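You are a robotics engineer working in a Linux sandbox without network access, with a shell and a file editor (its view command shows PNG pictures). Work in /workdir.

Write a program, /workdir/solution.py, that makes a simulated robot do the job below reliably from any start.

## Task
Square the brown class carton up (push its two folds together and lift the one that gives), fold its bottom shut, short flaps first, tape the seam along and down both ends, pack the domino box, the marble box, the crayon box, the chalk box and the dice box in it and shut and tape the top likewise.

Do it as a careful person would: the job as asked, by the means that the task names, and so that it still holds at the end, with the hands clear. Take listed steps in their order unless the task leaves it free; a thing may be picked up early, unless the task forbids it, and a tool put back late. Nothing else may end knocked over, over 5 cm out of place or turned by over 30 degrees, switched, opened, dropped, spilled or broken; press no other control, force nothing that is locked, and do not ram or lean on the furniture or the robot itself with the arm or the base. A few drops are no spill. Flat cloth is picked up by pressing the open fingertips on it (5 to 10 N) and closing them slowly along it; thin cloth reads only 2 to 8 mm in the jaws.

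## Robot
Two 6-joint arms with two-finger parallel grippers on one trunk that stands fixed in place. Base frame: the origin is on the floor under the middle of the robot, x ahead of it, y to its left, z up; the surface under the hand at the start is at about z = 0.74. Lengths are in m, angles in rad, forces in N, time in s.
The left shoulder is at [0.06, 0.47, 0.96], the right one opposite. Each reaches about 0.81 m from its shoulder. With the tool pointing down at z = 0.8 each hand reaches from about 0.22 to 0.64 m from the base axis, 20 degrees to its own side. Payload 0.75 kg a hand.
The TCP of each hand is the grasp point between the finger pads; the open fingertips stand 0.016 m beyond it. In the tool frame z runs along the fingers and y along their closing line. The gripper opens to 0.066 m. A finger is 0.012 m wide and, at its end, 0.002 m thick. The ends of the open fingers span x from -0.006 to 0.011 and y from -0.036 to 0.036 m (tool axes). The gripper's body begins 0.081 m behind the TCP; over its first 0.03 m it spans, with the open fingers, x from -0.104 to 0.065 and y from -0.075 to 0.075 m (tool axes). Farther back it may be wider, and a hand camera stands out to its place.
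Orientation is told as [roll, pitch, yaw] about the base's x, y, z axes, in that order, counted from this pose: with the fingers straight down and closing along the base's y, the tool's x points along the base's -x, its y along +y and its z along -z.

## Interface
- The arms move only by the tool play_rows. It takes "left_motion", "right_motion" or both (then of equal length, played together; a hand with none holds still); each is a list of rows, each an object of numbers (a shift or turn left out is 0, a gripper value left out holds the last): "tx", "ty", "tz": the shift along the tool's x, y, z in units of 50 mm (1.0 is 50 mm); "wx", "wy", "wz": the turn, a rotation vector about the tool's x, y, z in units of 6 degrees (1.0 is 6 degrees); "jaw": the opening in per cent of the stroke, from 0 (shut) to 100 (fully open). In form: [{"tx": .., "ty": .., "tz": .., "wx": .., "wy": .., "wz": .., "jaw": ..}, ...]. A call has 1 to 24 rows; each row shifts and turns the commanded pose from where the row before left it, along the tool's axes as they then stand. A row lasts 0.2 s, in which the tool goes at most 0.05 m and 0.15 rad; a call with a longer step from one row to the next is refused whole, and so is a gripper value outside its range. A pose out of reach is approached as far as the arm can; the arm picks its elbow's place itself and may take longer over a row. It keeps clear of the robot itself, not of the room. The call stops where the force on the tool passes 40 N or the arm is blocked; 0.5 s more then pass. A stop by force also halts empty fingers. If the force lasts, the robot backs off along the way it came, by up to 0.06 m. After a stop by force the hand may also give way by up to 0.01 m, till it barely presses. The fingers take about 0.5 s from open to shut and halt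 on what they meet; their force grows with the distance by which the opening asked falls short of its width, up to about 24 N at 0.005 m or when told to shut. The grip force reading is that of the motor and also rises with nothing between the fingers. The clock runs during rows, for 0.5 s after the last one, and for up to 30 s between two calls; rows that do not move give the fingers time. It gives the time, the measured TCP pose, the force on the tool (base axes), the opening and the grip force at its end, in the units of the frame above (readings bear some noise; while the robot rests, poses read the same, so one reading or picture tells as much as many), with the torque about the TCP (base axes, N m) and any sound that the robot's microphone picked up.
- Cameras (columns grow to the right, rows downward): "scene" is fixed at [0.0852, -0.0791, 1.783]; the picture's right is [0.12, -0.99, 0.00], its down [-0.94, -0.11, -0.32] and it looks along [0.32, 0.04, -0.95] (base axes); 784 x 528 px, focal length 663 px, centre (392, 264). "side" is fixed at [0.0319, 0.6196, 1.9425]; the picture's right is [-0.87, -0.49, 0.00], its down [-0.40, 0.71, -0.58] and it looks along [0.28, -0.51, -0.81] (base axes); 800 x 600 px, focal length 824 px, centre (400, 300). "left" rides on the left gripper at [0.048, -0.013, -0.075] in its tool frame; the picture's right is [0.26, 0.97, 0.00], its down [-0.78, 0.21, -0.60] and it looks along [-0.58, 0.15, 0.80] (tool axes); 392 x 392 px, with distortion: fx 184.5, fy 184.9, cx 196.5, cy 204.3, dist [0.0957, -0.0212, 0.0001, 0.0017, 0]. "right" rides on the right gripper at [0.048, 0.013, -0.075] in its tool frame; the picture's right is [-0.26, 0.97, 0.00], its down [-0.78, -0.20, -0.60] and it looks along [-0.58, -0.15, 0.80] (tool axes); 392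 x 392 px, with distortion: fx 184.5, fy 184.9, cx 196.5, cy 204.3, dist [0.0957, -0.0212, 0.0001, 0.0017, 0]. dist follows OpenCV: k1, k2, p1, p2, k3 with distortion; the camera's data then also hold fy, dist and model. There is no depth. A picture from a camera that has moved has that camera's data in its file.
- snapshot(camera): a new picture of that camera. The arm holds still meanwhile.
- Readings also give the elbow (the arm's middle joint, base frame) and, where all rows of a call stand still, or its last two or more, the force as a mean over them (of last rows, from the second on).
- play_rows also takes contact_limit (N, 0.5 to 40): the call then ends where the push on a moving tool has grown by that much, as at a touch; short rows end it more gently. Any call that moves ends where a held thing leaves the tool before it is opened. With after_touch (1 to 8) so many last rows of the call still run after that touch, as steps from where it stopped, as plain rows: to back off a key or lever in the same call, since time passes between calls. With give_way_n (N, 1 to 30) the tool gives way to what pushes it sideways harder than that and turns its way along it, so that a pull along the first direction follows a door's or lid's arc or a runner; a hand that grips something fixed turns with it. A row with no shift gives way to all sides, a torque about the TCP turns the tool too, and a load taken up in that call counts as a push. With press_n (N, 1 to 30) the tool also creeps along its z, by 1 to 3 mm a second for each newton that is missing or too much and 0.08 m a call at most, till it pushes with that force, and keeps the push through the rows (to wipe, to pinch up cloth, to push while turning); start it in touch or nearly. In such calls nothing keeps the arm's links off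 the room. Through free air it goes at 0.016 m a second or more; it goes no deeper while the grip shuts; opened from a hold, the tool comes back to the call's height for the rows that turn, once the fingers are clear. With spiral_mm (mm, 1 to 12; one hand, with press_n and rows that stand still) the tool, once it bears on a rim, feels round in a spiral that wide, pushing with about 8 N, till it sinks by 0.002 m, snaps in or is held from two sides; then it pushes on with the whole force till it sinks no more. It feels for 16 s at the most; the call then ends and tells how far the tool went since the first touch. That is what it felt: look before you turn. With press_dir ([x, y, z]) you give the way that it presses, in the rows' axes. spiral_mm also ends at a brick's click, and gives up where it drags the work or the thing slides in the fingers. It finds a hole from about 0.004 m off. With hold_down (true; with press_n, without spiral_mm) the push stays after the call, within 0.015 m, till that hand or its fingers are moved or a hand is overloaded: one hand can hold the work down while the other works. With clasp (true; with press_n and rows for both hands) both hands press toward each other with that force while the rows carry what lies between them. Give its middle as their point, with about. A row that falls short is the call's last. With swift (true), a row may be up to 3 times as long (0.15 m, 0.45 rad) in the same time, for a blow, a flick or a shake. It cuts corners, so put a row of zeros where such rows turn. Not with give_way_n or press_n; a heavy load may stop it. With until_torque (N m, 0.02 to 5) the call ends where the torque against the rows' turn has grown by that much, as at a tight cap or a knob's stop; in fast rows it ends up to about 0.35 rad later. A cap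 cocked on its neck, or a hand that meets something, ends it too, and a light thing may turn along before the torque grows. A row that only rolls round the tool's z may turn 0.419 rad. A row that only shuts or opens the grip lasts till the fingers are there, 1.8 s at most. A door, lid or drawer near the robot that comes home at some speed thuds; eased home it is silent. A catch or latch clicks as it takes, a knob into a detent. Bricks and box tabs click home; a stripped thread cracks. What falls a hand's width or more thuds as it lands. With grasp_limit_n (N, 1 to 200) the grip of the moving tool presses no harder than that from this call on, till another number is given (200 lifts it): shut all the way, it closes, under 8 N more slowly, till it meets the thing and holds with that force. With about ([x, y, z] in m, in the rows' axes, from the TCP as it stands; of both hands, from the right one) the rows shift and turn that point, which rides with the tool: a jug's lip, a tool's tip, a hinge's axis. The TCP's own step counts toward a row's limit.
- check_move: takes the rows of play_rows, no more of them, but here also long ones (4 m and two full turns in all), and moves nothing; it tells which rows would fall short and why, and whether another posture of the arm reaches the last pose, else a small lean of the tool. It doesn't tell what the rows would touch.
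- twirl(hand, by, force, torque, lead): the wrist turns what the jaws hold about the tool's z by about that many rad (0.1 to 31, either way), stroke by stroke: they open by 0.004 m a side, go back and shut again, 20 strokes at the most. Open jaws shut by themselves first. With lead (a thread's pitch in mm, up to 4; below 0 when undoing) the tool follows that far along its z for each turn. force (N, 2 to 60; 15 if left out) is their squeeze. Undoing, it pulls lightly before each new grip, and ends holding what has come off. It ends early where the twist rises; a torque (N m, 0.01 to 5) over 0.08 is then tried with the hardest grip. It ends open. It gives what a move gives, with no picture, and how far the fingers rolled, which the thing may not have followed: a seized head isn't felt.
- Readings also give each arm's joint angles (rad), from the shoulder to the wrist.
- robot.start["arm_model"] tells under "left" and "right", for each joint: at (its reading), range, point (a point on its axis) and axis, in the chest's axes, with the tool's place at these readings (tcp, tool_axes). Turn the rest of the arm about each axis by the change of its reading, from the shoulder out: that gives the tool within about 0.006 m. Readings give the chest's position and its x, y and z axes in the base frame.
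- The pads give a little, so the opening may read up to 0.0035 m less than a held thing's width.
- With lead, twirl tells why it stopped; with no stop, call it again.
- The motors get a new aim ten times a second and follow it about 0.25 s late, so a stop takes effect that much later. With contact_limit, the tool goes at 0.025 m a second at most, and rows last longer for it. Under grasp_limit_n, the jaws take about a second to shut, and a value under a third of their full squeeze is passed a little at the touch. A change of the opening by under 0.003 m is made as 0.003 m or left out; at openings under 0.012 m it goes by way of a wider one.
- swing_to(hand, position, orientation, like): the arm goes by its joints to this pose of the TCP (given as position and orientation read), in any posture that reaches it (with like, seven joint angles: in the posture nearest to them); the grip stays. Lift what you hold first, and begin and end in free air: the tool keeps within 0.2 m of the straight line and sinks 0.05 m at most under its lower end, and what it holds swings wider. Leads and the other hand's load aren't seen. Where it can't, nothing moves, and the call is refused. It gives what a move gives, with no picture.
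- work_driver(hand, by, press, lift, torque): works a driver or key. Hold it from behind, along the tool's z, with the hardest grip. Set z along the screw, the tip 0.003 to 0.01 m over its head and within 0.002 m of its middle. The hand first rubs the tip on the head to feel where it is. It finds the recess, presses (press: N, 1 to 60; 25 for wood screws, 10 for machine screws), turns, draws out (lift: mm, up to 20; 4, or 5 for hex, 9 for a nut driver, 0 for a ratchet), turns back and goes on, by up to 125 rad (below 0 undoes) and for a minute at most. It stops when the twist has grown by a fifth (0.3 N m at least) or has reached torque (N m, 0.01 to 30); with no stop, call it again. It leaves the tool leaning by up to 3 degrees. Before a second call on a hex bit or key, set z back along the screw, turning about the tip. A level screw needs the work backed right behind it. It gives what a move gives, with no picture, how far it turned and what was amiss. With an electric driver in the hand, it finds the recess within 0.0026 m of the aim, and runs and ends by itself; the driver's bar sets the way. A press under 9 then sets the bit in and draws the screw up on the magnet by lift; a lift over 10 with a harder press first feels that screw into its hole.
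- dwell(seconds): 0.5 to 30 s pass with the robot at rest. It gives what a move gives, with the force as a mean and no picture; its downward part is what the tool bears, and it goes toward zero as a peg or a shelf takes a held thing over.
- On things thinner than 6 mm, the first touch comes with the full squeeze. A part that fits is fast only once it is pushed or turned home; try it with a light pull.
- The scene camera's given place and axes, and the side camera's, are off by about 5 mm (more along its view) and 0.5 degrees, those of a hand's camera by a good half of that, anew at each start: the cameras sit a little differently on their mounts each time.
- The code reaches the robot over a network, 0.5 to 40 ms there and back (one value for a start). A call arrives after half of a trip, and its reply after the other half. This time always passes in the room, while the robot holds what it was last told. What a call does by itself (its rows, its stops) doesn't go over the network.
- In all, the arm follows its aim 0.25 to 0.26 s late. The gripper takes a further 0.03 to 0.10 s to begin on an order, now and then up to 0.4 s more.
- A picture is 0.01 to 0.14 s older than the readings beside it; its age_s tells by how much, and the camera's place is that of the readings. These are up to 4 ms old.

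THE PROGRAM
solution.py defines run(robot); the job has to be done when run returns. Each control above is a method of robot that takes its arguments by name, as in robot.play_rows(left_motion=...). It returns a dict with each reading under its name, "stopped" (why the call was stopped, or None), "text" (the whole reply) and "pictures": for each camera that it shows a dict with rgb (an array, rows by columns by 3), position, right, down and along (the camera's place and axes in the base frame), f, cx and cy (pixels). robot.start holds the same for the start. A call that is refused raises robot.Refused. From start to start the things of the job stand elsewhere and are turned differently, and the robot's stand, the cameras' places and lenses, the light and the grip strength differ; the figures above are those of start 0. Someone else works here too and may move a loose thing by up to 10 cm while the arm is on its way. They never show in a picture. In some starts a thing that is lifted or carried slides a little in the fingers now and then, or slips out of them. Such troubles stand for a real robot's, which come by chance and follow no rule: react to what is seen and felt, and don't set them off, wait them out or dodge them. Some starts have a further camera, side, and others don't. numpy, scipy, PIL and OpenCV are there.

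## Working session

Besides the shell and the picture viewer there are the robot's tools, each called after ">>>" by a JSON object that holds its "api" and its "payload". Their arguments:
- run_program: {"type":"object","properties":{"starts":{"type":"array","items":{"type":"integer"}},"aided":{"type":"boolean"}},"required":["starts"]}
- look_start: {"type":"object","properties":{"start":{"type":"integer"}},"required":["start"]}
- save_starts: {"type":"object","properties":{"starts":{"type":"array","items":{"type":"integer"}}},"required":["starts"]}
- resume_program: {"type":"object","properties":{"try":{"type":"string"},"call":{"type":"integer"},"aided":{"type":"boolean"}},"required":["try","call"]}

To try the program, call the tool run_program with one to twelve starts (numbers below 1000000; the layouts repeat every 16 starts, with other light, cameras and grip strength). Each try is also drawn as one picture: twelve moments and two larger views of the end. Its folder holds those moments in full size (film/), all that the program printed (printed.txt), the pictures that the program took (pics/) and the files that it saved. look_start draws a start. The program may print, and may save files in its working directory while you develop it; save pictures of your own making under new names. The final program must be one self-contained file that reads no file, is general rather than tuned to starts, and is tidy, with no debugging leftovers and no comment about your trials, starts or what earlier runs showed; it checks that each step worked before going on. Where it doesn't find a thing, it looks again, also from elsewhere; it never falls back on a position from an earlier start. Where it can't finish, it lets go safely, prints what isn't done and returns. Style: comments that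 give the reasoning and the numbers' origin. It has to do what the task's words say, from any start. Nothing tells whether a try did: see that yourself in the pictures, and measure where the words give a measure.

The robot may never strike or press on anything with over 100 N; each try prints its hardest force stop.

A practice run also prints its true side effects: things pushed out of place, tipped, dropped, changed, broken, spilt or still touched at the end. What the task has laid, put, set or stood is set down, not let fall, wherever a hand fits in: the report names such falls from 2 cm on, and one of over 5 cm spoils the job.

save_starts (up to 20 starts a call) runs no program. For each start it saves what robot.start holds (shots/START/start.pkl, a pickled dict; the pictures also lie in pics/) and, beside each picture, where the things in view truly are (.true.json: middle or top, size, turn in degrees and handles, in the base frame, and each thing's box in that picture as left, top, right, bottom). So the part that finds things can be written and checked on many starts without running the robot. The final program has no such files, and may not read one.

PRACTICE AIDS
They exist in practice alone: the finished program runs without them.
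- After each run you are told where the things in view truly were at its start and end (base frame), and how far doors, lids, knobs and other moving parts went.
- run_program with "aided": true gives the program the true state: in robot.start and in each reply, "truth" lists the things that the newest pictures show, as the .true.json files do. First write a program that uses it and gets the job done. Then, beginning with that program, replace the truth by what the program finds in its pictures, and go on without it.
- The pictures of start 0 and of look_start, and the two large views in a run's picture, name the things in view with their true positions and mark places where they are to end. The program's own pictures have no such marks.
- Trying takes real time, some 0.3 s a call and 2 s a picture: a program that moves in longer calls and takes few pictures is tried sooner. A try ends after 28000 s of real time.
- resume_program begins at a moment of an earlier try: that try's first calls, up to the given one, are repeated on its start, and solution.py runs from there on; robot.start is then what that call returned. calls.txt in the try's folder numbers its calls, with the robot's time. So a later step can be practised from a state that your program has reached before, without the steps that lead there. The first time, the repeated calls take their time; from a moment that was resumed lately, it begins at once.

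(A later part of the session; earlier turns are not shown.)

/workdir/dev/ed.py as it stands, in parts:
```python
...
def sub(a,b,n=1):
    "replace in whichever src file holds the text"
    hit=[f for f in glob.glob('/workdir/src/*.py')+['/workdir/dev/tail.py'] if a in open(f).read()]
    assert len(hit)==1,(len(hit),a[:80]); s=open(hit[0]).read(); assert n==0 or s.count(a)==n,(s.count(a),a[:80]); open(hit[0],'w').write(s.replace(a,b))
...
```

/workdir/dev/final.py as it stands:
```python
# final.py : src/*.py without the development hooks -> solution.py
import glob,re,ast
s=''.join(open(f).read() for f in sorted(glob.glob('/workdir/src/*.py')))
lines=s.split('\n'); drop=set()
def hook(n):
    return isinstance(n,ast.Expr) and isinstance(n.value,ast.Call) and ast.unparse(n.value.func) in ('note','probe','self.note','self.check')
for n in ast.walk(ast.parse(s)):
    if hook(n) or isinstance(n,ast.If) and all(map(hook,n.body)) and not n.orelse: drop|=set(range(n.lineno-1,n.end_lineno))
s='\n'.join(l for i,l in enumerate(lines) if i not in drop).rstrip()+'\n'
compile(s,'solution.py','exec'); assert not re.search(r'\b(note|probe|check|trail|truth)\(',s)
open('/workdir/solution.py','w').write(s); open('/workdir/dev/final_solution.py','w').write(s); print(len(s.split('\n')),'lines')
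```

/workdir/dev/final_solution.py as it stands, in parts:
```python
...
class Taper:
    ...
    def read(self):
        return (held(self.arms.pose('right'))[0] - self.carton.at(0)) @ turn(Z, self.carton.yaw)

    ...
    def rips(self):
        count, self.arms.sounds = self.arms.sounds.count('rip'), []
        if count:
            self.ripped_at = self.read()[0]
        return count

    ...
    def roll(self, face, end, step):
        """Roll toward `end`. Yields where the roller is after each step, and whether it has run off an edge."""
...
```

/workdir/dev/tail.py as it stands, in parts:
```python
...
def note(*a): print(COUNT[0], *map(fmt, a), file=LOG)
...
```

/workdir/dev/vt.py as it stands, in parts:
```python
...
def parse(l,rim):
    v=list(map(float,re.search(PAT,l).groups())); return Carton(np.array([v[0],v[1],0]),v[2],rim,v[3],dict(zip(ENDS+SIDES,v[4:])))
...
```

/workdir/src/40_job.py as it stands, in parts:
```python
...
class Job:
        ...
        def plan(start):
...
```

```bash
cd /workdir; sed -n '/    def opened(self)/,/    def room_to_shut/p' solution.py | head -205
```

```text
    def opened(self):
        """Whether the carton stands open so far that the hand gets at its flap over the deck."""
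        return self.blank.corner > 30 and max(self.hand_room('right', self.tube_pinch(self.blank, tilt, 45)) for tilt in (10, 0, -15)) > 0.003

    def push_folds(self, blank):
        """Push until the folds are felt. The right fingertips have to meet theirs at its middle, 4 to 6 mm over the
        table: lower, they wedge under it and lift the carton unopened, and higher, they climb onto it."""
        arms = self.arms
        table = arms.pose('right')[0][2]
        start = shifted(lifter_pose(blank, blank.corner), Z * (table + 0.0045 - lifter_pose(blank, 0)[0][2]))
        for tries in range(1, 5):
            arms.go('right', start, step=0.012)
            arms.settle('right', tolerance=0.002, rounds=3)
            slack = max(0, arms.force('right') @ blank.u)
            for _ in range(16):
                arms.follow({'left': [arms.aim['left']], 'right': [shifted(arms.aim['right'], -0.007 * blank.u)]})
                height, borne, push = arms.pose('right')[0][2] - table, arms.force('right')[2], arms.force('right') @ blank.u - slack
                climbed = height > 0.0052 and borne > np.clip(push, 4.5, 9)
                if climbed or push > 12:
                    break
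                arms.correct('right', free=blank.u)
                arms.correct('left', free=Z, gain=0.6)
            else:
                raise Snag('the folds were not felt between the hands')
            if not climbed and (height > 0.0037 or borne > 4.5 or tries == 4):
                return
            back = arms.pose('right')[0] + (0.025 if climbed else 0.012) * blank.u - start[0]
            start = shifted(start, blank.u * (back @ blank.u) + Z * (-0.002 if climbed else 0.0052 - height))
        raise Snag('the fingers have climbed onto the fold')

    def square(self):
        """The left hand stops one fold, the right hand pushes the other one toward it and lifts it as it gives."""
        self.see_blank()
        if self.opened():
            return
        self.make_room()
        # The card's thickness makes a flat carton look open by 10 degrees, and the fingers must not pass over the fold.
        arms, blank = self.arms, replace(self.blank, corner=max(0, self.blank.corner - 15))
        ahead = self.stop_place(blank)
        goals = {'left': stop_pose(blank, ahead), 'right': lifter_pose(blank, 0)}
        arms.travel({hand: shifted(pose, 0.09 * Z) for hand, pose in goals.items()}, {'left': 0, 'right': 100})
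        arms.follow({hand: [shifted(pose, 0.02 * Z)] for hand, pose in goals.items()})
        arms.settle(*HANDS, rounds=2)
        arms.touch_down(*HANDS)
        flat = blank.corner < 8
        if flat:
            self.push_folds(blank)
        else:       # it gives at once, with nothing to feel; the stop and the fingers take up 24 mm of play
            arms.go('right', shifted(lifter_pose(blank, blank.corner), -0.024 * blank.u), step=0.012)
        # The fingers rise with the fold, for it would bind if it had to slide on them, and ease off if the push grows.
        felt = {'left': arms.pose('left')[0] - goals['left'][0], 'right': arms.pose('right')[0] - lifter_pose(blank, blank.corner)[0]}
        push = max(0.013, -arms.missing('right') @ blank.u)
        radius = WIDTH - push
        for corner in np.arange(blank.corner + 5, 101, 5):
            spoke = blank.u * cos(corner) + Z * sin(corner)
            poses = {'right': lifter_pose(blank, corner, radius)}
            if corner > 30:
                poses['left'] = stop_pose(blank, ahead, corner)
            arms.follow({hand: [shifted(pose, felt[hand])] for hand, pose in poses.items()}, step=0.01)
            if flat and corner < 25 and arms.force('right') @ spoke < 4:
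                raise Snag('the fingers have slipped off the fold')
            if 25 < corner < 50 and arms.force('right') @ blank.u > 13.5:      # an opening carton takes about 7 N here
                arms.go('right', shifted(lifter_pose(blank, 5, WIDTH + 0.005), felt['right']), step=0.012)
                raise Snag('the carton rises without opening')
            if corner > 75 and arms.missing('left')[2] > 0.035:
                raise Snag('the left hand does not get up the wall')
            for hand in poses:
                arms.correct(hand, free=spoke if hand == 'right' else None, gain=0.6, limit=0.055)
            # Once the fold is up, half the push does; the whole of it would keep the soft left arm down on the table.
            eased = WIDTH - max(0.013, push * np.interp(corner, (15, 30), (1, 0.5)))
            radius = max(eased, radius + np.clip(0.001 * (arms.force('right') @ spoke - 12), 0, 0.006)) if corner > 15 else radius
        # Opened past square and kept there, the creases hold it up against its own weight.
        arms.wait(20)
        for corner in range(90, 29, -10):
            arms.go('right', shifted(lifter_pose(blank, corner), felt['right'] - 0.025 * Z + 0.0004 * (90 - corner) * blank.u), step=0.012)
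        arms.follow({'left': [backed(arms.aim['left'], 0.08)], 'right': [backed(arms.aim['right'], 0.1)]}, step=0.02)
        self.park()
        self.blank = self.eyes.tube(replace(blank, corner=45))
        if not self.opened():
            raise Snag('the carton has not opened')

    @staticmethod
    def tube_pinch(tube, tilt, bend):
        """Fingers astride the uppermost bottom flap of the lying tube, straight above its centre of weight. The flap is
        level when they go round it. They bend it up, or their grip would press the tube flat. The three poses of that."""
        hinge = tube.at(WIDTH / 2 * cos(tube.corner), -WALL / 2, 0.002 + WIDTH * sin(tube.corner))
        up = Z * sin(bend) - tube.ahead * cos(bend)
        axes = frame(-up * cos(tilt) - tube.u * sin(tilt), tube.u)
        astride = hinge - tube.ahead * (FLAP - 0.022), axes
        return [backed(astride, 0.06), astride, (hinge + up * (FLAP - 0.022), axes)]

    def room_to_hold(self, carton, floor=-1):
        def rooms():
            yield self.clearance(carton.footprint()) + 0.005
            for hand, pose in haul_poses(carton).items():
                yield reach(hand, [backed(pose, 0.05), pose])
        return least_of(rooms(), floor)

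    def plan_stand_up(self, tube, tilt, bend, carton):
        """The hand's poses from the tube's flap to the end of the swing, those of the landing, and where the tube's lower
        edges pass. The flap gives by 20 degrees under the tube's weight, so the near wall lands first, 7 cm ahead of
        its place under the hand. The hand has to follow it as it rights itself, or the tube is pressed flat."""
        along, poses, feet = -WIDTH / 2 * cos(tube.corner), self.tube_pinch(tube, tilt, bend), []
        point, axes = pinch_pose(carton, 'far', along, tilt, 0)
        aloft, *landing = [(point - back * carton.n + up * Z, axes @ turn(Z, 180))
                           for back, up in ((0.07, 0.065), (0.07, 0.045), (0.035, 0.034), (0, 0.017), (0, 0))]
        for part in np.linspace(0, 1, 9):
            point, axes = between(poses[2], aloft, part)
            # The tube's lowest edge swings through below the hand and has to stay over the table.
            hang = (1.7 * FLAP + WALL) * sin(90 * part) + WIDTH * sin(tube.corner) * cos(90 * part)
            poses.append((point + Z * max(0.025 * (1 - part), TABLE + hang + 0.03 - point[2]), axes))
            now, steep = replace(tube, yaw=tube.yaw + part * (carton.yaw - tube.yaw)), 13 + 58 * part
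            upper = poses[-1][0] + (FLAP - 0.022) * axes[:, 2] + (WALL + FLAP) * (now.ahead * cos(steep) - Z * sin(steep)) - along * now.u
            lower = upper - WIDTH * (now.u * cos(tube.corner) + (now.ahead * sin(steep) + Z * cos(steep)) * sin(tube.corner))
            feet.append(outline([foot + end * LENGTH / 2 * now.u for foot, end in ((upper, -1), (upper, 1), (lower, 1), (lower, -1))]))
        return poses, landing, np.vstack(feet[2:])

    def stand_up(self):
        """Take the tube by a bottom flap and stand it on its top flaps, so that the bottom is uppermost."""
        if self.carton:
            return      # the last try has left it standing after all
        self.square()
        arms, tube = self.arms, self.blank

        def room(option, floor):
            def rooms():
                yield self.clearance(option[2].footprint()) / 2
                poses, landing, feet = self.plan_stand_up(tube, *option)
                yield (self.clearance(feet, ['beyond']) + 0.04) / 3      # the tube may lie against the board to begin with
                yield self.hand_room('right', poses + landing + [backed(landing[-1], 0.04)])
            return least_of(rooms(), floor)

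        # Relieved of its own weight, the tube opens by some 10 degrees more.
        places = Carton(np.array([0.4, -0.18, 0]), -55, RIM_ON_FLAPS, tube.corner + 11).nearby(0.05, 15)
        option = roomiest(((tilt, bend, carton) for carton in places for bend in (20, 30, 38, 45) for tilt in (10, 20, 0, -15)),
                          room, 'stand the carton up', enough=0.02)
        poses, landing, _ = self.plan_stand_up(tube, *option)
        arms.travel({'right': shifted(poses[0], 0.09 * Z)}, {'right': 100})
        arms.go('right', poses[0])
        arms.settle('right', rounds=2)
        arms.go('right', poses[1], step=0.02)
        arms.go('right', shifted(poses[2], 0.004 * Z), step=0.012)
        arms.settle('right', rounds=2)
        self.pinch('right')
        arms.follow({'right': poses[3:]}, step=0.025)
        if arms.force('right')[2] > 15:
            raise Snag('the carton has caught on the table')
        arms.settle('right', rounds=2)
        arms.follow({'right': landing}, step=0.008)
        arms.settle('right', rounds=2, free=Z)
        self.leave(option[2], 'right')

    def leave(self, carton, *hands):
        """Let go of the carton, which should now be like this, and see how it is. The hands first rise off the flaps,
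        for an arm lags on its way up, and a finger would hook the short flap."""
        self.carton = carton
        self.arms.let_go(dict.fromkeys(hands, 100))
        self.arms.follow({hand: [self.raised(hand, backed(self.arms.aim[hand], 0.015), 0.06)] for hand in hands}, step=0.02)
        self.arms.follow({hand: [self.clear_of(hand, self.arms.aim[hand], 0.07)] for hand in hands})
        self.park(*hands)
        self.carton = self.eyes.carton(carton)

    def take_hold(self, hands=HANDS):
        poses = haul_poses(self.carton)
        self.arrive({hand: poses[hand] for hand in hands}, dict.fromkeys(hands, 100), tolerance=0.005)
        self.pinch(*hands)

    def haul(self, goal, hands=HANDS, lift=0.0, pieces=2):
        """With the long flaps in hand, bring the carton to the goal's place, corner angle and flap angles."""
        start = self.carton

        def poses(part):
            carton = start.toward(goal, part)
            both = haul_poses(replace(carton, rim=carton.rim + lift * min(1, 4 * part, 4 - 4 * part)))
            return {hand: both[hand] for hand in hands}

        self.arms.track(poses, np.linspace(0, 1, 9)[1:], pieces, limit=0.025)
        self.carton = goal

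    def fetch(self):
        """Have the right hand drag the carton to where the left hand can take hold of it too."""
        for _ in range(3):
            if self.room_to_hold(self.carton) > 0.012:
                return
            places = replace(self.carton, middle=np.array([0.38, -0.16, 0]), yaw=-45).nearby(0.04)
            goal = roomiest(places, self.room_to_hold, 'hold the carton', enough=0.03)
            self.take_hold(['right'])
            self.haul(goal, ['right'], pieces=3)
            self.arms.settle('right', rounds=2, limit=0.025)
            self.leave(goal, 'right')
        raise Snag('the carton is out of the left hand\'s reach')

    def spread_and_leave(self):
        """Bend the long flaps outward, out of the way; card keeps about half of a bend."""
        self.haul(self.carton.folded(-32, *SIDES))
        self.haul(self.carton.folded(-13, *SIDES), pieces=1)
        self.arms.settle(*HANDS, rounds=2, limit=0.025)
        self.leave(self.carton, *HANDS)

    def room_to_shut(self, carton, floor=-1):
```

```bash
cd /workdir; sed -n '/    def turn_round(self)/,/    def floor(self/p' src/40_job.py; sed -n 1,8p src/30_poses.py; sed -n '1,/^class View/p' src/32_eyes.py
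```

```text
    def turn_round(self):
        """The gun would twist in the fingers if it pushed on the left end, so the carton is turned half round instead."""
        goal = self.bench(self.carton.rim)
        self.slide(replace(goal, yaw=goal.yaw + 180, flaps=self.carton.flaps), lambda carton: self.room_to_shut(half_turned(carton)) > 0.012)
        self.carton = half_turned(self.carton)

    # -------------------------------------------------------- carrying between the hands
    def plan_clasps(self, path, edge, options):
        """The best holds for the left hand on this edge and the right hand on the opposite one, and the room they leave."""
        def room(clasp):
            ends = [backed(clasp.pose(box, -ROOM), 0.03) for box in (path[0], path[-1])]
            return self.hand_room(clasp.hand, [ends[0]] + [clasp.pose(box, 0) for box in path] + [ends[1]])

        clasps = [roomiest((Clasp(hand, edge * (sign, sign, 1), *option) for option in options), lambda clasp, floor: room(clasp),
                           'clasp the carton', least=-np.inf) for hand, sign in zip(HANDS, (1, -1))]
        return min(map(room, clasps)), clasps

    def carry(self, path, clasps, give, outcome):
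        """Clasp the carton so that each soft arm gives way by `give` (about 2 mm a newton), and take it through these poses."""
        arms = self.arms

        def poses(box, squeeze):
            return {clasp.hand: clasp.pose(box, squeeze) for clasp in clasps}

        def move(box, squeeze, step):
            arms.follow({hand: [pose] for hand, pose in poses(box, squeeze).items()}, step=step)
            for clasp in clasps:
                arms.correct(clasp.hand, free=box[1] @ clasp.out, gain=0.6, limit=0.035)
            lack = give + np.mean([arms.missing(clasp.hand) @ box[1] @ clasp.out for clasp in clasps])
            self.note('   carry', squeeze, lack, *[arms.force(hand) @ box[1] @ clasps[0].out for hand in HANDS], *[arms.missing(hand) for hand in HANDS])
            return lack

        self.arrive(poses(path[0], -ROOM), dict.fromkeys(HANDS, 100), 0.03, 0.005)
        squeeze = -0.008
        while (lack := move(path[0], squeeze, 0.008)) > 0.002:
            squeeze += min(lack, 0.01)
            if squeeze > give + 0.025:
                raise Snag('the carton is not felt between the hands')
        for count, box in enumerate(path[1:]):
            if count == len(path) // 2:
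                self.carton = outcome       # should the rest fail, the search for it sets out from the nearer end
            squeeze = min(squeeze + 0.5 * move(box, squeeze, 0.016), give + 0.025)
        move(path[-1], squeeze - give, 0.008)
        arms.follow({hand: [pose] for hand, pose in poses(path[-1], -ROOM).items()}, step=0.008)
        self.withdraw(*HANDS)
        self.park()
        self.carton = self.eyes.carton(outcome)

    def slide(self, goal, good_enough):
        """Slide the shut carton to the goal, in as few strokes as the left arm's reach allows."""
        holds = list(itertools.product((62, 70, 78), (-1, 1), (20, 0)))

        def strokes():
            rest, slack = goal.yaw - self.carton.yaw, 0.005 - min(0, self.clearance(self.carton.footprint()))
            for count in range(1 + int(abs(rest) / 115), 6):
                for aside, bulge in (0, 0), (0, -0.02), (-0.02, -0.02), (0.02, 0), (-0.03, -0.04):
                    stage = replace(goal, yaw=self.carton.yaw + rest / count, middle=goal.middle + aside * Y * (count > 1))
                    cartons = [self.carton.toward(stage, part) for part in np.linspace(0, 1, 7)]
                    for carton in cartons[1:-1]:
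                        carton.middle = carton.middle + bulge * Y
                    free = self.clearance(np.vstack([carton.footprint() for carton in cartons[1:]])) + slack
                    if free > 0:
                        path = [carton.pose() for carton in cartons]
                        room, clasps = self.plan_clasps(path, cartons[3].edge_toward(way(115), 0.012), holds)
                        yield min(room, free), path, clasps, stage

        for _ in range(6):
            if abs(goal.yaw - self.carton.yaw) < 25 and good_enough(self.carton):
                return
            room, path, clasps, stage = roomiest(strokes(), lambda stroke, floor: stroke[0], 'turn the carton', enough=0.01, least=-0.005)
            self.note('stroke', room, *clasps, stage)
            self.carry(path, clasps, 0.007, stage)
        raise Snag('the carton does not turn')

    def turn_over(self):
        """The carton is lifted clear of everything, rolled over about the diagonal between the hands and set down."""
        def plan(start):
            edge = start.edge_toward(Y, -0.02)      # near the open side, which is to be the top
            diagonal = start.yaw + bearing(edge)
            aloft = Carton(np.array([0.39, -0.08, 0]), start.yaw + near_angle(95 - diagonal, 0), TABLE + 0.3).pose()
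            down = replace(start, yaw=2 * diagonal - start.yaw, rim=RIM_ON_BOTTOM, flaps=dict.fromkeys(start.flaps, 0.0))
            landed = down.pose()[0], start.pose()[1] @ turn(level(edge), 180)
            rolls = [(aloft[0], aloft[1] @ turn(level(edge), -roll)) for roll in range(0, 181, 20)]
            raised = shifted(start.pose(), 0.04 * Z)
            path = [start.pose(), shifted(start.pose(), 0.015 * Z), raised, between(raised, rolls[0], 0.5), *rolls]
            path += [between(rolls[-1], shifted(landed, 0.1 * Z), 0.5)] + [shifted(landed, height * Z) for height in (0.07, 0.02, 0.003)]
            return *self.plan_clasps(path, edge, [(35, 1)]), path, replace(down, yaw=near_angle(down.yaw, -45, 180))

        if self.carton.rim == RIM_ON_BOTTOM:
            return      # the last try has set it down after all
        places = replace(self.carton, middle=np.array([0.385, -0.165, 0]), yaw=near_angle(-120, self.carton.yaw, 180)).nearby(0.02, 5)
        goal = roomiest(places, lambda carton, floor: min(plan(carton)[0], self.clearance(carton.footprint())), 'turn the carton over', 0.02)
        self.slide(goal, lambda carton: plan(carton)[0] > 0.008)
        room, clasps, path, down = plan(self.carton)
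        self.note('over', room)
        self.carry(path, clasps, 0.013, down)

    # -------------------------------------------------------- packing
    def floor(self, place):


# ---------------------------------------------------------------- where the hands go
PARKED = {'left': (np.array([0.22, 0.55, 1.12]), TOOL_DOWN), 'right': (np.array([0.22, -0.62, 1.12]), TOOL_DOWN)}
ROOM = 0.025         # room that is enough, in reach and around things: more than the arms' and cameras' errors
FINGER = STROKE / 2




# ---------------------------------------------------------------- seeing
# Hue, its tolerance, and the least and most saturation, once a camera's cast is taken out by the table's colour.
COLOURS = {'table': (147, 45, 0.1, 0.42), 'card': (35, 18, 0.25, 0.75), 'domino': (138, 22, 0.31, 1), 'marble': (48, 9, 0.54, 1),
           'crayon': (0, 14, 0.5, 1), 'chalk': (218, 14, 0.38, 1), 'dice': (266, 18, 0.33, 1), 'tape': (30, 14, 0.5, 1)}
TABLE_RGB = np.float32([0.81, 1, 0.895])


def moved(pose, change):
    """A pose after a shift and a turn (a rotation vector), both in its own axes."""
    return pose[0] + pose[1] @ change[:3], pose[1] @ Rotation.from_rotvec(change[3:]).as_matrix()


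def compose(pose, local):
    return pose[0] + pose[1] @ local[0], pose[1] @ local[1]


def climb(score, start, steps, halvings=5):
    """Step each value either way for as long as that pays, then halve the steps."""
    best, most = np.array(start, float), score(start)
    for scale in 0.5 ** np.arange(halvings):
        before = -np.inf
        while most > before:
            before, origin = most, best
            for move in [*np.diag(steps) * scale, *np.diag(steps) * -scale, None]:
                tried = best + (best - origin if move is None else move)      # at last, on along a ridge
                if (found := score(tried)) > most:
                    best, most = tried, found
    return best, most


class View:
```

```bash
cd /workdir && python3 dev/final.py && python3 dev/lint.py; wc -l solution.py; grep -n "count" src/32_eyes.py | head -20; grep -n "self.roll(" src/35_tape.py; grep -n "room" src/40_job.py | head -30; grep -n "tries\|last try" src/*.py
```

```text
2463 lines
unused local rim count 902
unused local roll_down at 1378
unused arg room_behind floor 1967
unused local turn_over room 2209
unused arg room floor 1992
unused arg room floor 2029
unread attrs []
long [(756, 148), (890, 146), (961, 147), (1090, 150), (1431, 153), (2016, 146), (2245, 153), (2409, 154)]
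2463
2462 solution.py
78:        return np.s_[top:bottom, left:right], mask[top - low[1]:, left - low[0]:][:bottom - top, :right - left], cv2.countNonZero(mask)
125:        count, labels = cv2.connectedComponents(cv2.morphologyEx(np.uint8(self.colour('card')), cv2.MORPH_OPEN, np.ones((3, 3))))
126:        inside = np.bincount(labels.ravel(), self.mask(shape).ravel()) / np.bincount(labels.ravel())
208:def viewpoints(hand, target, count, above=0.88):
219:    if len(postures) < 3 * count and np.linalg.norm(inward) > 0.1:      # the lens is wide, and sees it off the middle too
220:        return viewpoints(hand, target + 0.04 * unit(inward), count, above)
222:    while len(chosen) < min(count, len(postures)):
232:    """Finds the things of the job by laying their outlines over the pictures. What is grey, as the arms are, counts
301:        """The evidence for the carton. The board and the reel are brown too, and count for nothing, as do the boxes."""
160:            for at, off_edge in self.roll(self.top, 0.17, 0.009):
186:        for at, _ in self.roll(face, self.level + stop, 0.006):
17:    def hand_room(self, hand, poses, opening=STROKE):
93:    def stop_room(self, blank, ahead):
94:        return min(ROOM, self.hand_room('left', [stop_pose(blank, ahead, corner) for corner in (0, 50, 95)], 0))
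97:        return max((0, -0.015, 0.015), key=lambda ahead: self.stop_room(blank, ahead))
99:    def room_to_square(self, blank, floor=-1):
100:        def rooms():
102:            yield self.hand_room('right', [lifter_pose(blank, 0), lifter_pose(blank, 97)])
103:            yield self.stop_room(blank, self.stop_place(blank))
104:            yield self.hand_room('right', self.tube_pinch(replace(blank, corner=45), 0, 35))
105:        return least_of(rooms(), floor)
107:    def make_room(self):
111:            blank, room = self.blank, self.room_to_square(self.blank)
112:            if room > 0.8 * ROOM or -0.01 < room < before + 0.002:      # it turns only as long as it also slides
117:            goal = roomiest(places, self.room_to_square, 'square the carton')
118:            self.note('slide', blank, goal, self.room_to_square(blank), self.room_to_square(goal))
119:            if room > max(0.004, self.room_to_square(goal) - 0.01):
122:            before = room
136:        return self.blank.corner > 30 and max(self.hand_room('right', self.tube_pinch(self.blank, tilt, 45)) for tilt in (10, 0, -15)) > 0.003
171:        self.make_room()
228:    def room_to_hold(self, carton, floor=-1):
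229:        def rooms():
233:        return least_of(rooms(), floor)
261:        def room(option, floor):
262:            def rooms():
266:                yield self.hand_room('right', poses + landing + [backed(landing[-1], 0.04)])
267:            return least_of(rooms(), floor)
271:        option = roomiest(((tilt, bend, carton) for carton in places for bend in (20, 30, 38, 45) for tilt in (10, 20, 0, -15)),
272:                          room, 'stand the carton up', enough=0.02)
274:        self.note('stand', option, room(option, -1), self.clearance(_))
320:            if self.room_to_hold(self.carton) > 0.012:
src/40_job.py:144:        for tries in range(1, 5):
src/40_job.py:159:            if not climbed and (height > 0.0037 or borne > 4.5 or tries == 4):
src/40_job.py:257:            return      # the last try has left it standing after all
src/40_job.py:821:            return      # the last try has set it down after all
```

```bash
cd /workdir && sed -n 120,132p src/32_eyes.py; echo ...; sed -n 150,192p src/35_tape.py; echo ...; sed -n 138,168p src/40_job.py; echo ...; sed -n 253,259p src/40_job.py; grep -n "room, clasps" src/40_job.py; sed -n 815,823p src/40_job.py; for n in 756 890 961 1090 1431 2016 2245 2409; do sed -n ${n}p solution.py; done; cat dev/ed.py
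```

```text
        _, _, stats, middles = cv2.connectedComponentsWithStats(np.uint8(cv2.dilate(self.colour(colour), np.ones((3, 3)))))
        return [self.point(middle, z) for middle, area in zip(middles[1:], stats[1:, cv2.CC_STAT_AREA]) if area > 60]

    def rim(self, shape):
        """Pixels at which card borders on the table, of those patches of card that lie mostly in the shape."""
        count, labels = cv2.connectedComponents(cv2.morphologyEx(np.uint8(self.colour('card')), cv2.MORPH_OPEN, np.ones((3, 3))))
        inside = np.bincount(labels.ravel(), self.mask(shape).ravel()) / np.bincount(labels.ravel())
        card = np.uint8((inside > 0.4)[labels] & (labels > 0))
        table = cv2.dilate(cv2.erode(self.colour('table'), np.ones((3, 3))), np.ones((9, 9)))
        return np.argwhere((card - cv2.erode(card, np.ones((3, 3)))) * table)[:, ::-1]

    def beyond(self, pixels, shape, pose):
        """How far these pixels lie outside the shape's outline, seen from this pose."""
...
        self.side = np.mean([sides.get(end + step, sides[end]) for end, out in ((min(taken), -1), (max(taken), 1)) for step in (0, out)])

    def draw(self, start):
        """Lay tape on the top from `start` to the right edge. Where the reel falls silent the roller has left
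        the seam: that is found anew, and the gap is done again."""
        for _ in range(4):
            self.press_true(self.top, start, self.side)
            self.ripped_at = start = self.read()[0]
            probe(self, 'top')
            whole = True
            for at, off_edge in self.roll(self.top, 0.17, 0.009):
                note('   top', at, self.read(), self.arms.sounds, off_edge, self.arms.force('right'))
                if off_edge and at < LENGTH / 2 - 0.02:
                    raise Snag('the gun has turned in the fingers')
                if off_edge:
                    break
                self.rips()
                # There is more way between two rips while the gun leans into the stroke, and at the edge.
                whole = at - self.ripped_at < (2.6 if at > 0.09 or at - start < 0.05 else 1.8) * RIP_EVERY
                if not whole:
                    break
                if 0.085 < at < 0.095: probe(self, 'topend')
            self.lift(self.top)
            if whole:
                return
            start = max(start, self.ripped_at - 0.015)
            self.find_seam(start)
        raise Snag('the roller keeps leaving the seam')

    def roll_down(self, face, start, stop, side):
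        """One stroke down the end; returns how often the reel was heard."""
        self.rips()
        self.press_true(face, start, side, 0.025)
        count = self.rips()
        note('   bite', face.squeeze, face.drift, self.read(), count, self.arms.force('right') @ turn(Z, self.carton.yaw), self.arms.width('right') * 10)
        probe(self, 'bite')
        for at, _ in self.roll(face, self.level + stop, 0.006):
            count += self.rips()
            note('   end', at, self.read(), count, self.arms.force('right') @ turn(Z, self.carton.yaw), self.arms.width('right') * 10)
            if self.force(Z) > 2.5:       # on the wall, the gun's weight is read
                raise Miss('the roller rides on the edge')
            # The push falls off as the arm sinks, and is made up.
            if self.force(X) < 6 and not self.pried():
...
    def push_folds(self, blank):
        """Push until the folds are felt. The right fingertips have to meet theirs at its middle, 4 to 6 mm over the
        table: lower, they wedge under it and lift the carton unopened, and higher, they climb onto it."""
        arms = self.arms
        table = arms.pose('right')[0][2]
        start = shifted(lifter_pose(blank, blank.corner), Z * (table + 0.0045 - lifter_pose(blank, 0)[0][2]))
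        for tries in range(1, 5):
            arms.go('right', start, step=0.012)
            arms.settle('right', tolerance=0.002, rounds=3)
            slack = max(0, arms.force('right') @ blank.u)
            for _ in range(16):
                arms.follow({'left': [arms.aim['left']], 'right': [shifted(arms.aim['right'], -0.007 * blank.u)]})
                self.note('push', *[(arms.force(hand) @ blank.u, arms.force(hand)[2], arms.missing(hand) @ blank.u, arms.pose(hand)[0][2]) for hand in HANDS])
                height, borne, push = arms.pose('right')[0][2] - table, arms.force('right')[2], arms.force('right') @ blank.u - slack
                climbed = height > 0.0052 and borne > np.clip(push, 4.5, 9)
                if climbed or push > 12:
                    break
                arms.correct('right', free=blank.u)
                arms.correct('left', free=Z, gain=0.6)
            else:
                raise Snag('the folds were not felt between the hands')
            if not climbed and (height > 0.0037 or borne > 4.5 or tries == 4):
                return
            self.note('again', height, borne)
            back = arms.pose('right')[0] + (0.025 if climbed else 0.012) * blank.u - start[0]
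            start = shifted(start, blank.u * (back @ blank.u) + Z * (-0.002 if climbed else 0.0052 - height))
        raise Snag('the fingers have climbed onto the fold')

    def square(self):
        """The left hand stops one fold, the right hand pushes the other one toward it and lifts it as it gives."""
        self.see_blank()
...

    def stand_up(self):
        """Take the tube by a bottom flap and stand it on its top flaps, so that the bottom is uppermost."""
        if self.carton:
            return      # the last try has left it standing after all
        self.square()
        arms, tube = self.arms, self.blank
747:        return min(map(room, clasps)), clasps
795:                        room, clasps = self.plan_clasps(path, cartons[3].edge_toward(way(115), 0.012), holds)
825:        room, clasps, path, down = plan(self.carton)
            raised = shifted(start.pose(), 0.04 * Z)
            path = [start.pose(), shifted(start.pose(), 0.015 * Z), raised, between(raised, rolls[0], 0.5), *rolls]
            path += [between(rolls[-1], shifted(landed, 0.1 * Z), 0.5)] + [shifted(landed, height * Z) for height in (0.07, 0.02, 0.003)]
            return *self.plan_clasps(path, edge, [(35, 1)]), path, replace(down, yaw=near_angle(down.yaw, -45, 180))

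        if self.carton.rim == RIM_ON_BOTTOM:
            return      # the last try has set it down after all
        places = replace(self.carton, middle=np.array([0.385, -0.165, 0]), yaw=near_angle(-120, self.carton.yaw, 180)).nearby(0.02, 5)
        goal = roomiest(places, lambda carton, floor: min(plan(carton)[0], self.clearance(carton.footprint())), 'turn the carton over', 0.02)
        skew = np.clip(0.4 * near_angle(bearing(SHOULDER[self.hand] - middle - axes @ self.edge) - bearing(axes @ split), 0), -self.give, self.give)
            return np.median(cv2.remap(np.dstack([self.saturation, self.value]), np.float32(self.pixels(points)), None, cv2.INTER_LINEAR), axis=1)
        return flat, moved(scene.pose, lens), dict(zip(HANDS, arms[::2])), {hand: moved(mounts[hand], arm) for hand, arm in zip(HANDS, arms[1::2])}
        starts = [(*guess.middle[:2] + (x, y), guess.yaw + yaw, corner) for x in SEARCH for y in SEARCH for yaw in (-20, 0, 20) for corner in (5, 45)]
        choice = [backed(pose, by * part) for part in (1, 0.85, 0.7, 0.55, 0.4)] + [shifted(backed(pose, by * part), by * 0.6 * Z) for part in (0.25, 0)]
        shifts = (far * way(bearing(inward) + off) for far in (0.08, 0.14, 0.2, 0.28) for off in (0, 30, -30, 60, -60, 100, -100, 140, -140, 180))
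        grips = ((toward, pitch, camera, tilt) for tilt in (0, 8, -8, 15, -15) for pitch in (25, 15, 35, 45) for camera in (-1, 1) for toward in (1, -1))
            moves += [lambda: arms.go(carrier, self.raised(carrier, arms.pose(carrier), max(0.06, 1.03 - arms.pose(carrier)[0][2])), step=0.02), put_back]
import glob
def sub(a,b,n=1):
    "replace in whichever src file holds the text"
    hit=[f for f in glob.glob('/workdir/src/*.py')+['/workdir/dev/tail.py'] if a in open(f).read()]
    assert len(hit)==1,(len(hit),a[:80]); s=open(hit[0]).read(); assert n==0 or s.count(a)==n,(s.count(a),a[:80]); open(hit[0],'w').write(s.replace(a,b))
def swap(start,end,new):
    "replace from the text start up to (not including) the text end"
    hit=[f for f in glob.glob('/workdir/src/*.py')+['/workdir/dev/tail.py'] if start in open(f).read()]
    assert len(hit)==1,(len(hit),start); s=open(hit[0]).read(); assert s.count(start)==1,start; i=s.index(start); j=s.index(end,i+1) if end else len(s); open(hit[0],'w').write(s[:i]+new+s[j:])
```

```bash
cd /workdir && cp -r src dev/src_ctx21 && sed -n 824,832p src/40_job.py && python3 - <<'E'
exec(open('/workdir/dev/ed.py').read())
sub("        count, labels = cv2.connectedComponents(cv2.morphologyEx", "        _, labels = cv2.connectedComponents(cv2.morphologyEx")
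sub("        for at, _ in self.roll(face, self.level + stop, 0.006):\n            count += self.rips()\n            note('   end', at, self.read()", "        for _ in self.roll(face, self.level + stop, 0.006):\n            count += self.rips()\n            note('   end', _[0], self.read()")
sub("for tries in range(1, 5):", "for attempt in range(1, 5):")
sub("or tries == 4)", "or attempt == 4)")
sub("# the last try has left it standing after all", "# an interrupted attempt has left it standing")
sub("# the last try has set it down after all", "# an interrupted attempt has set it down already")
sub("        room, clasps, path, down = plan(self.carton)", "        _, clasps, path, down = plan(self.carton)")
E
grep -n "room" src/40_job.py | sed -n '/^82[0-9]\|^83[0-9]/p'
```

```text
        self.slide(goal, lambda carton: plan(carton)[0] > 0.008)
        room, clasps, path, down = plan(self.carton)
        self.note('over', room)
        self.carry(path, clasps, 0.013, down)

    # -------------------------------------------------------- packing
    def floor(self, place):
        """The height of what a box at this place stands on."""
        if self.carton.holds(place):
823:        goal = roomiest(places, lambda carton, floor: min(plan(carton)[0], self.clearance(carton.footprint())), 'turn the carton over', 0.02)
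826:        self.note('over', room)
```

```bash
cd /workdir && python3 - <<'E'
exec(open('/workdir/dev/ed.py').read())
sub("        self.note('over', room)\n", "")
E
python3 dev/final.py && python3 dev/lint.py; diff <(cd dev/src_ctx21; cat *.py) <(cd src; cat *.py); python3 -c "import ast;ast.parse(open('solution.py').read())"; grep -n "note(\|probe(\|open(" solution.py | head; cp solution.py dev/final_v1.py
```

```text
2463 lines
unused arg room_behind floor 1967
unused arg room floor 1992
unused arg room floor 2029
unread attrs []
long [(756, 148), (890, 146), (961, 147), (1090, 150), (1431, 153), (2016, 146), (2245, 153), (2409, 154)]
2463
903c903
<         count, labels = cv2.connectedComponents(cv2.morphologyEx(np.uint8(self.colour('card')), cv2.MORPH_OPEN, np.ones((3, 3))))
---
>         _, labels = cv2.connectedComponents(cv2.morphologyEx(np.uint8(self.colour('card')), cv2.MORPH_OPEN, np.ones((3, 3))))
1392c1392
<         for at, _ in self.roll(face, self.level + stop, 0.006):
---
>         for _ in self.roll(face, self.level + stop, 0.006):
1394c1394
<             note('   end', at, self.read(), count, self.arms.force('right') @ turn(Z, self.carton.yaw), self.arms.width('right') * 10)
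---
>             note('   end', _[0], self.read(), count, self.arms.force('right') @ turn(Z, self.carton.yaw), self.arms.width('right') * 10)
1563c1563
<         for tries in range(1, 5):
---
>         for attempt in range(1, 5):
1578c1578
<             if not climbed and (height > 0.0037 or borne > 4.5 or tries == 4):
---
>             if not climbed and (height > 0.0037 or borne > 4.5 or attempt == 4):
1676c1676
<             return      # the last try has left it standing after all
---
>             return      # an interrupted attempt has left it standing
2240c2240
<             return      # the last try has set it down after all
---
>             return      # an interrupted attempt has set it down already
2244,2245c2244
<         room, clasps, path, down = plan(self.carton)
<         self.note('over', room)
---
>         _, clasps, path, down = plan(self.carton)
```

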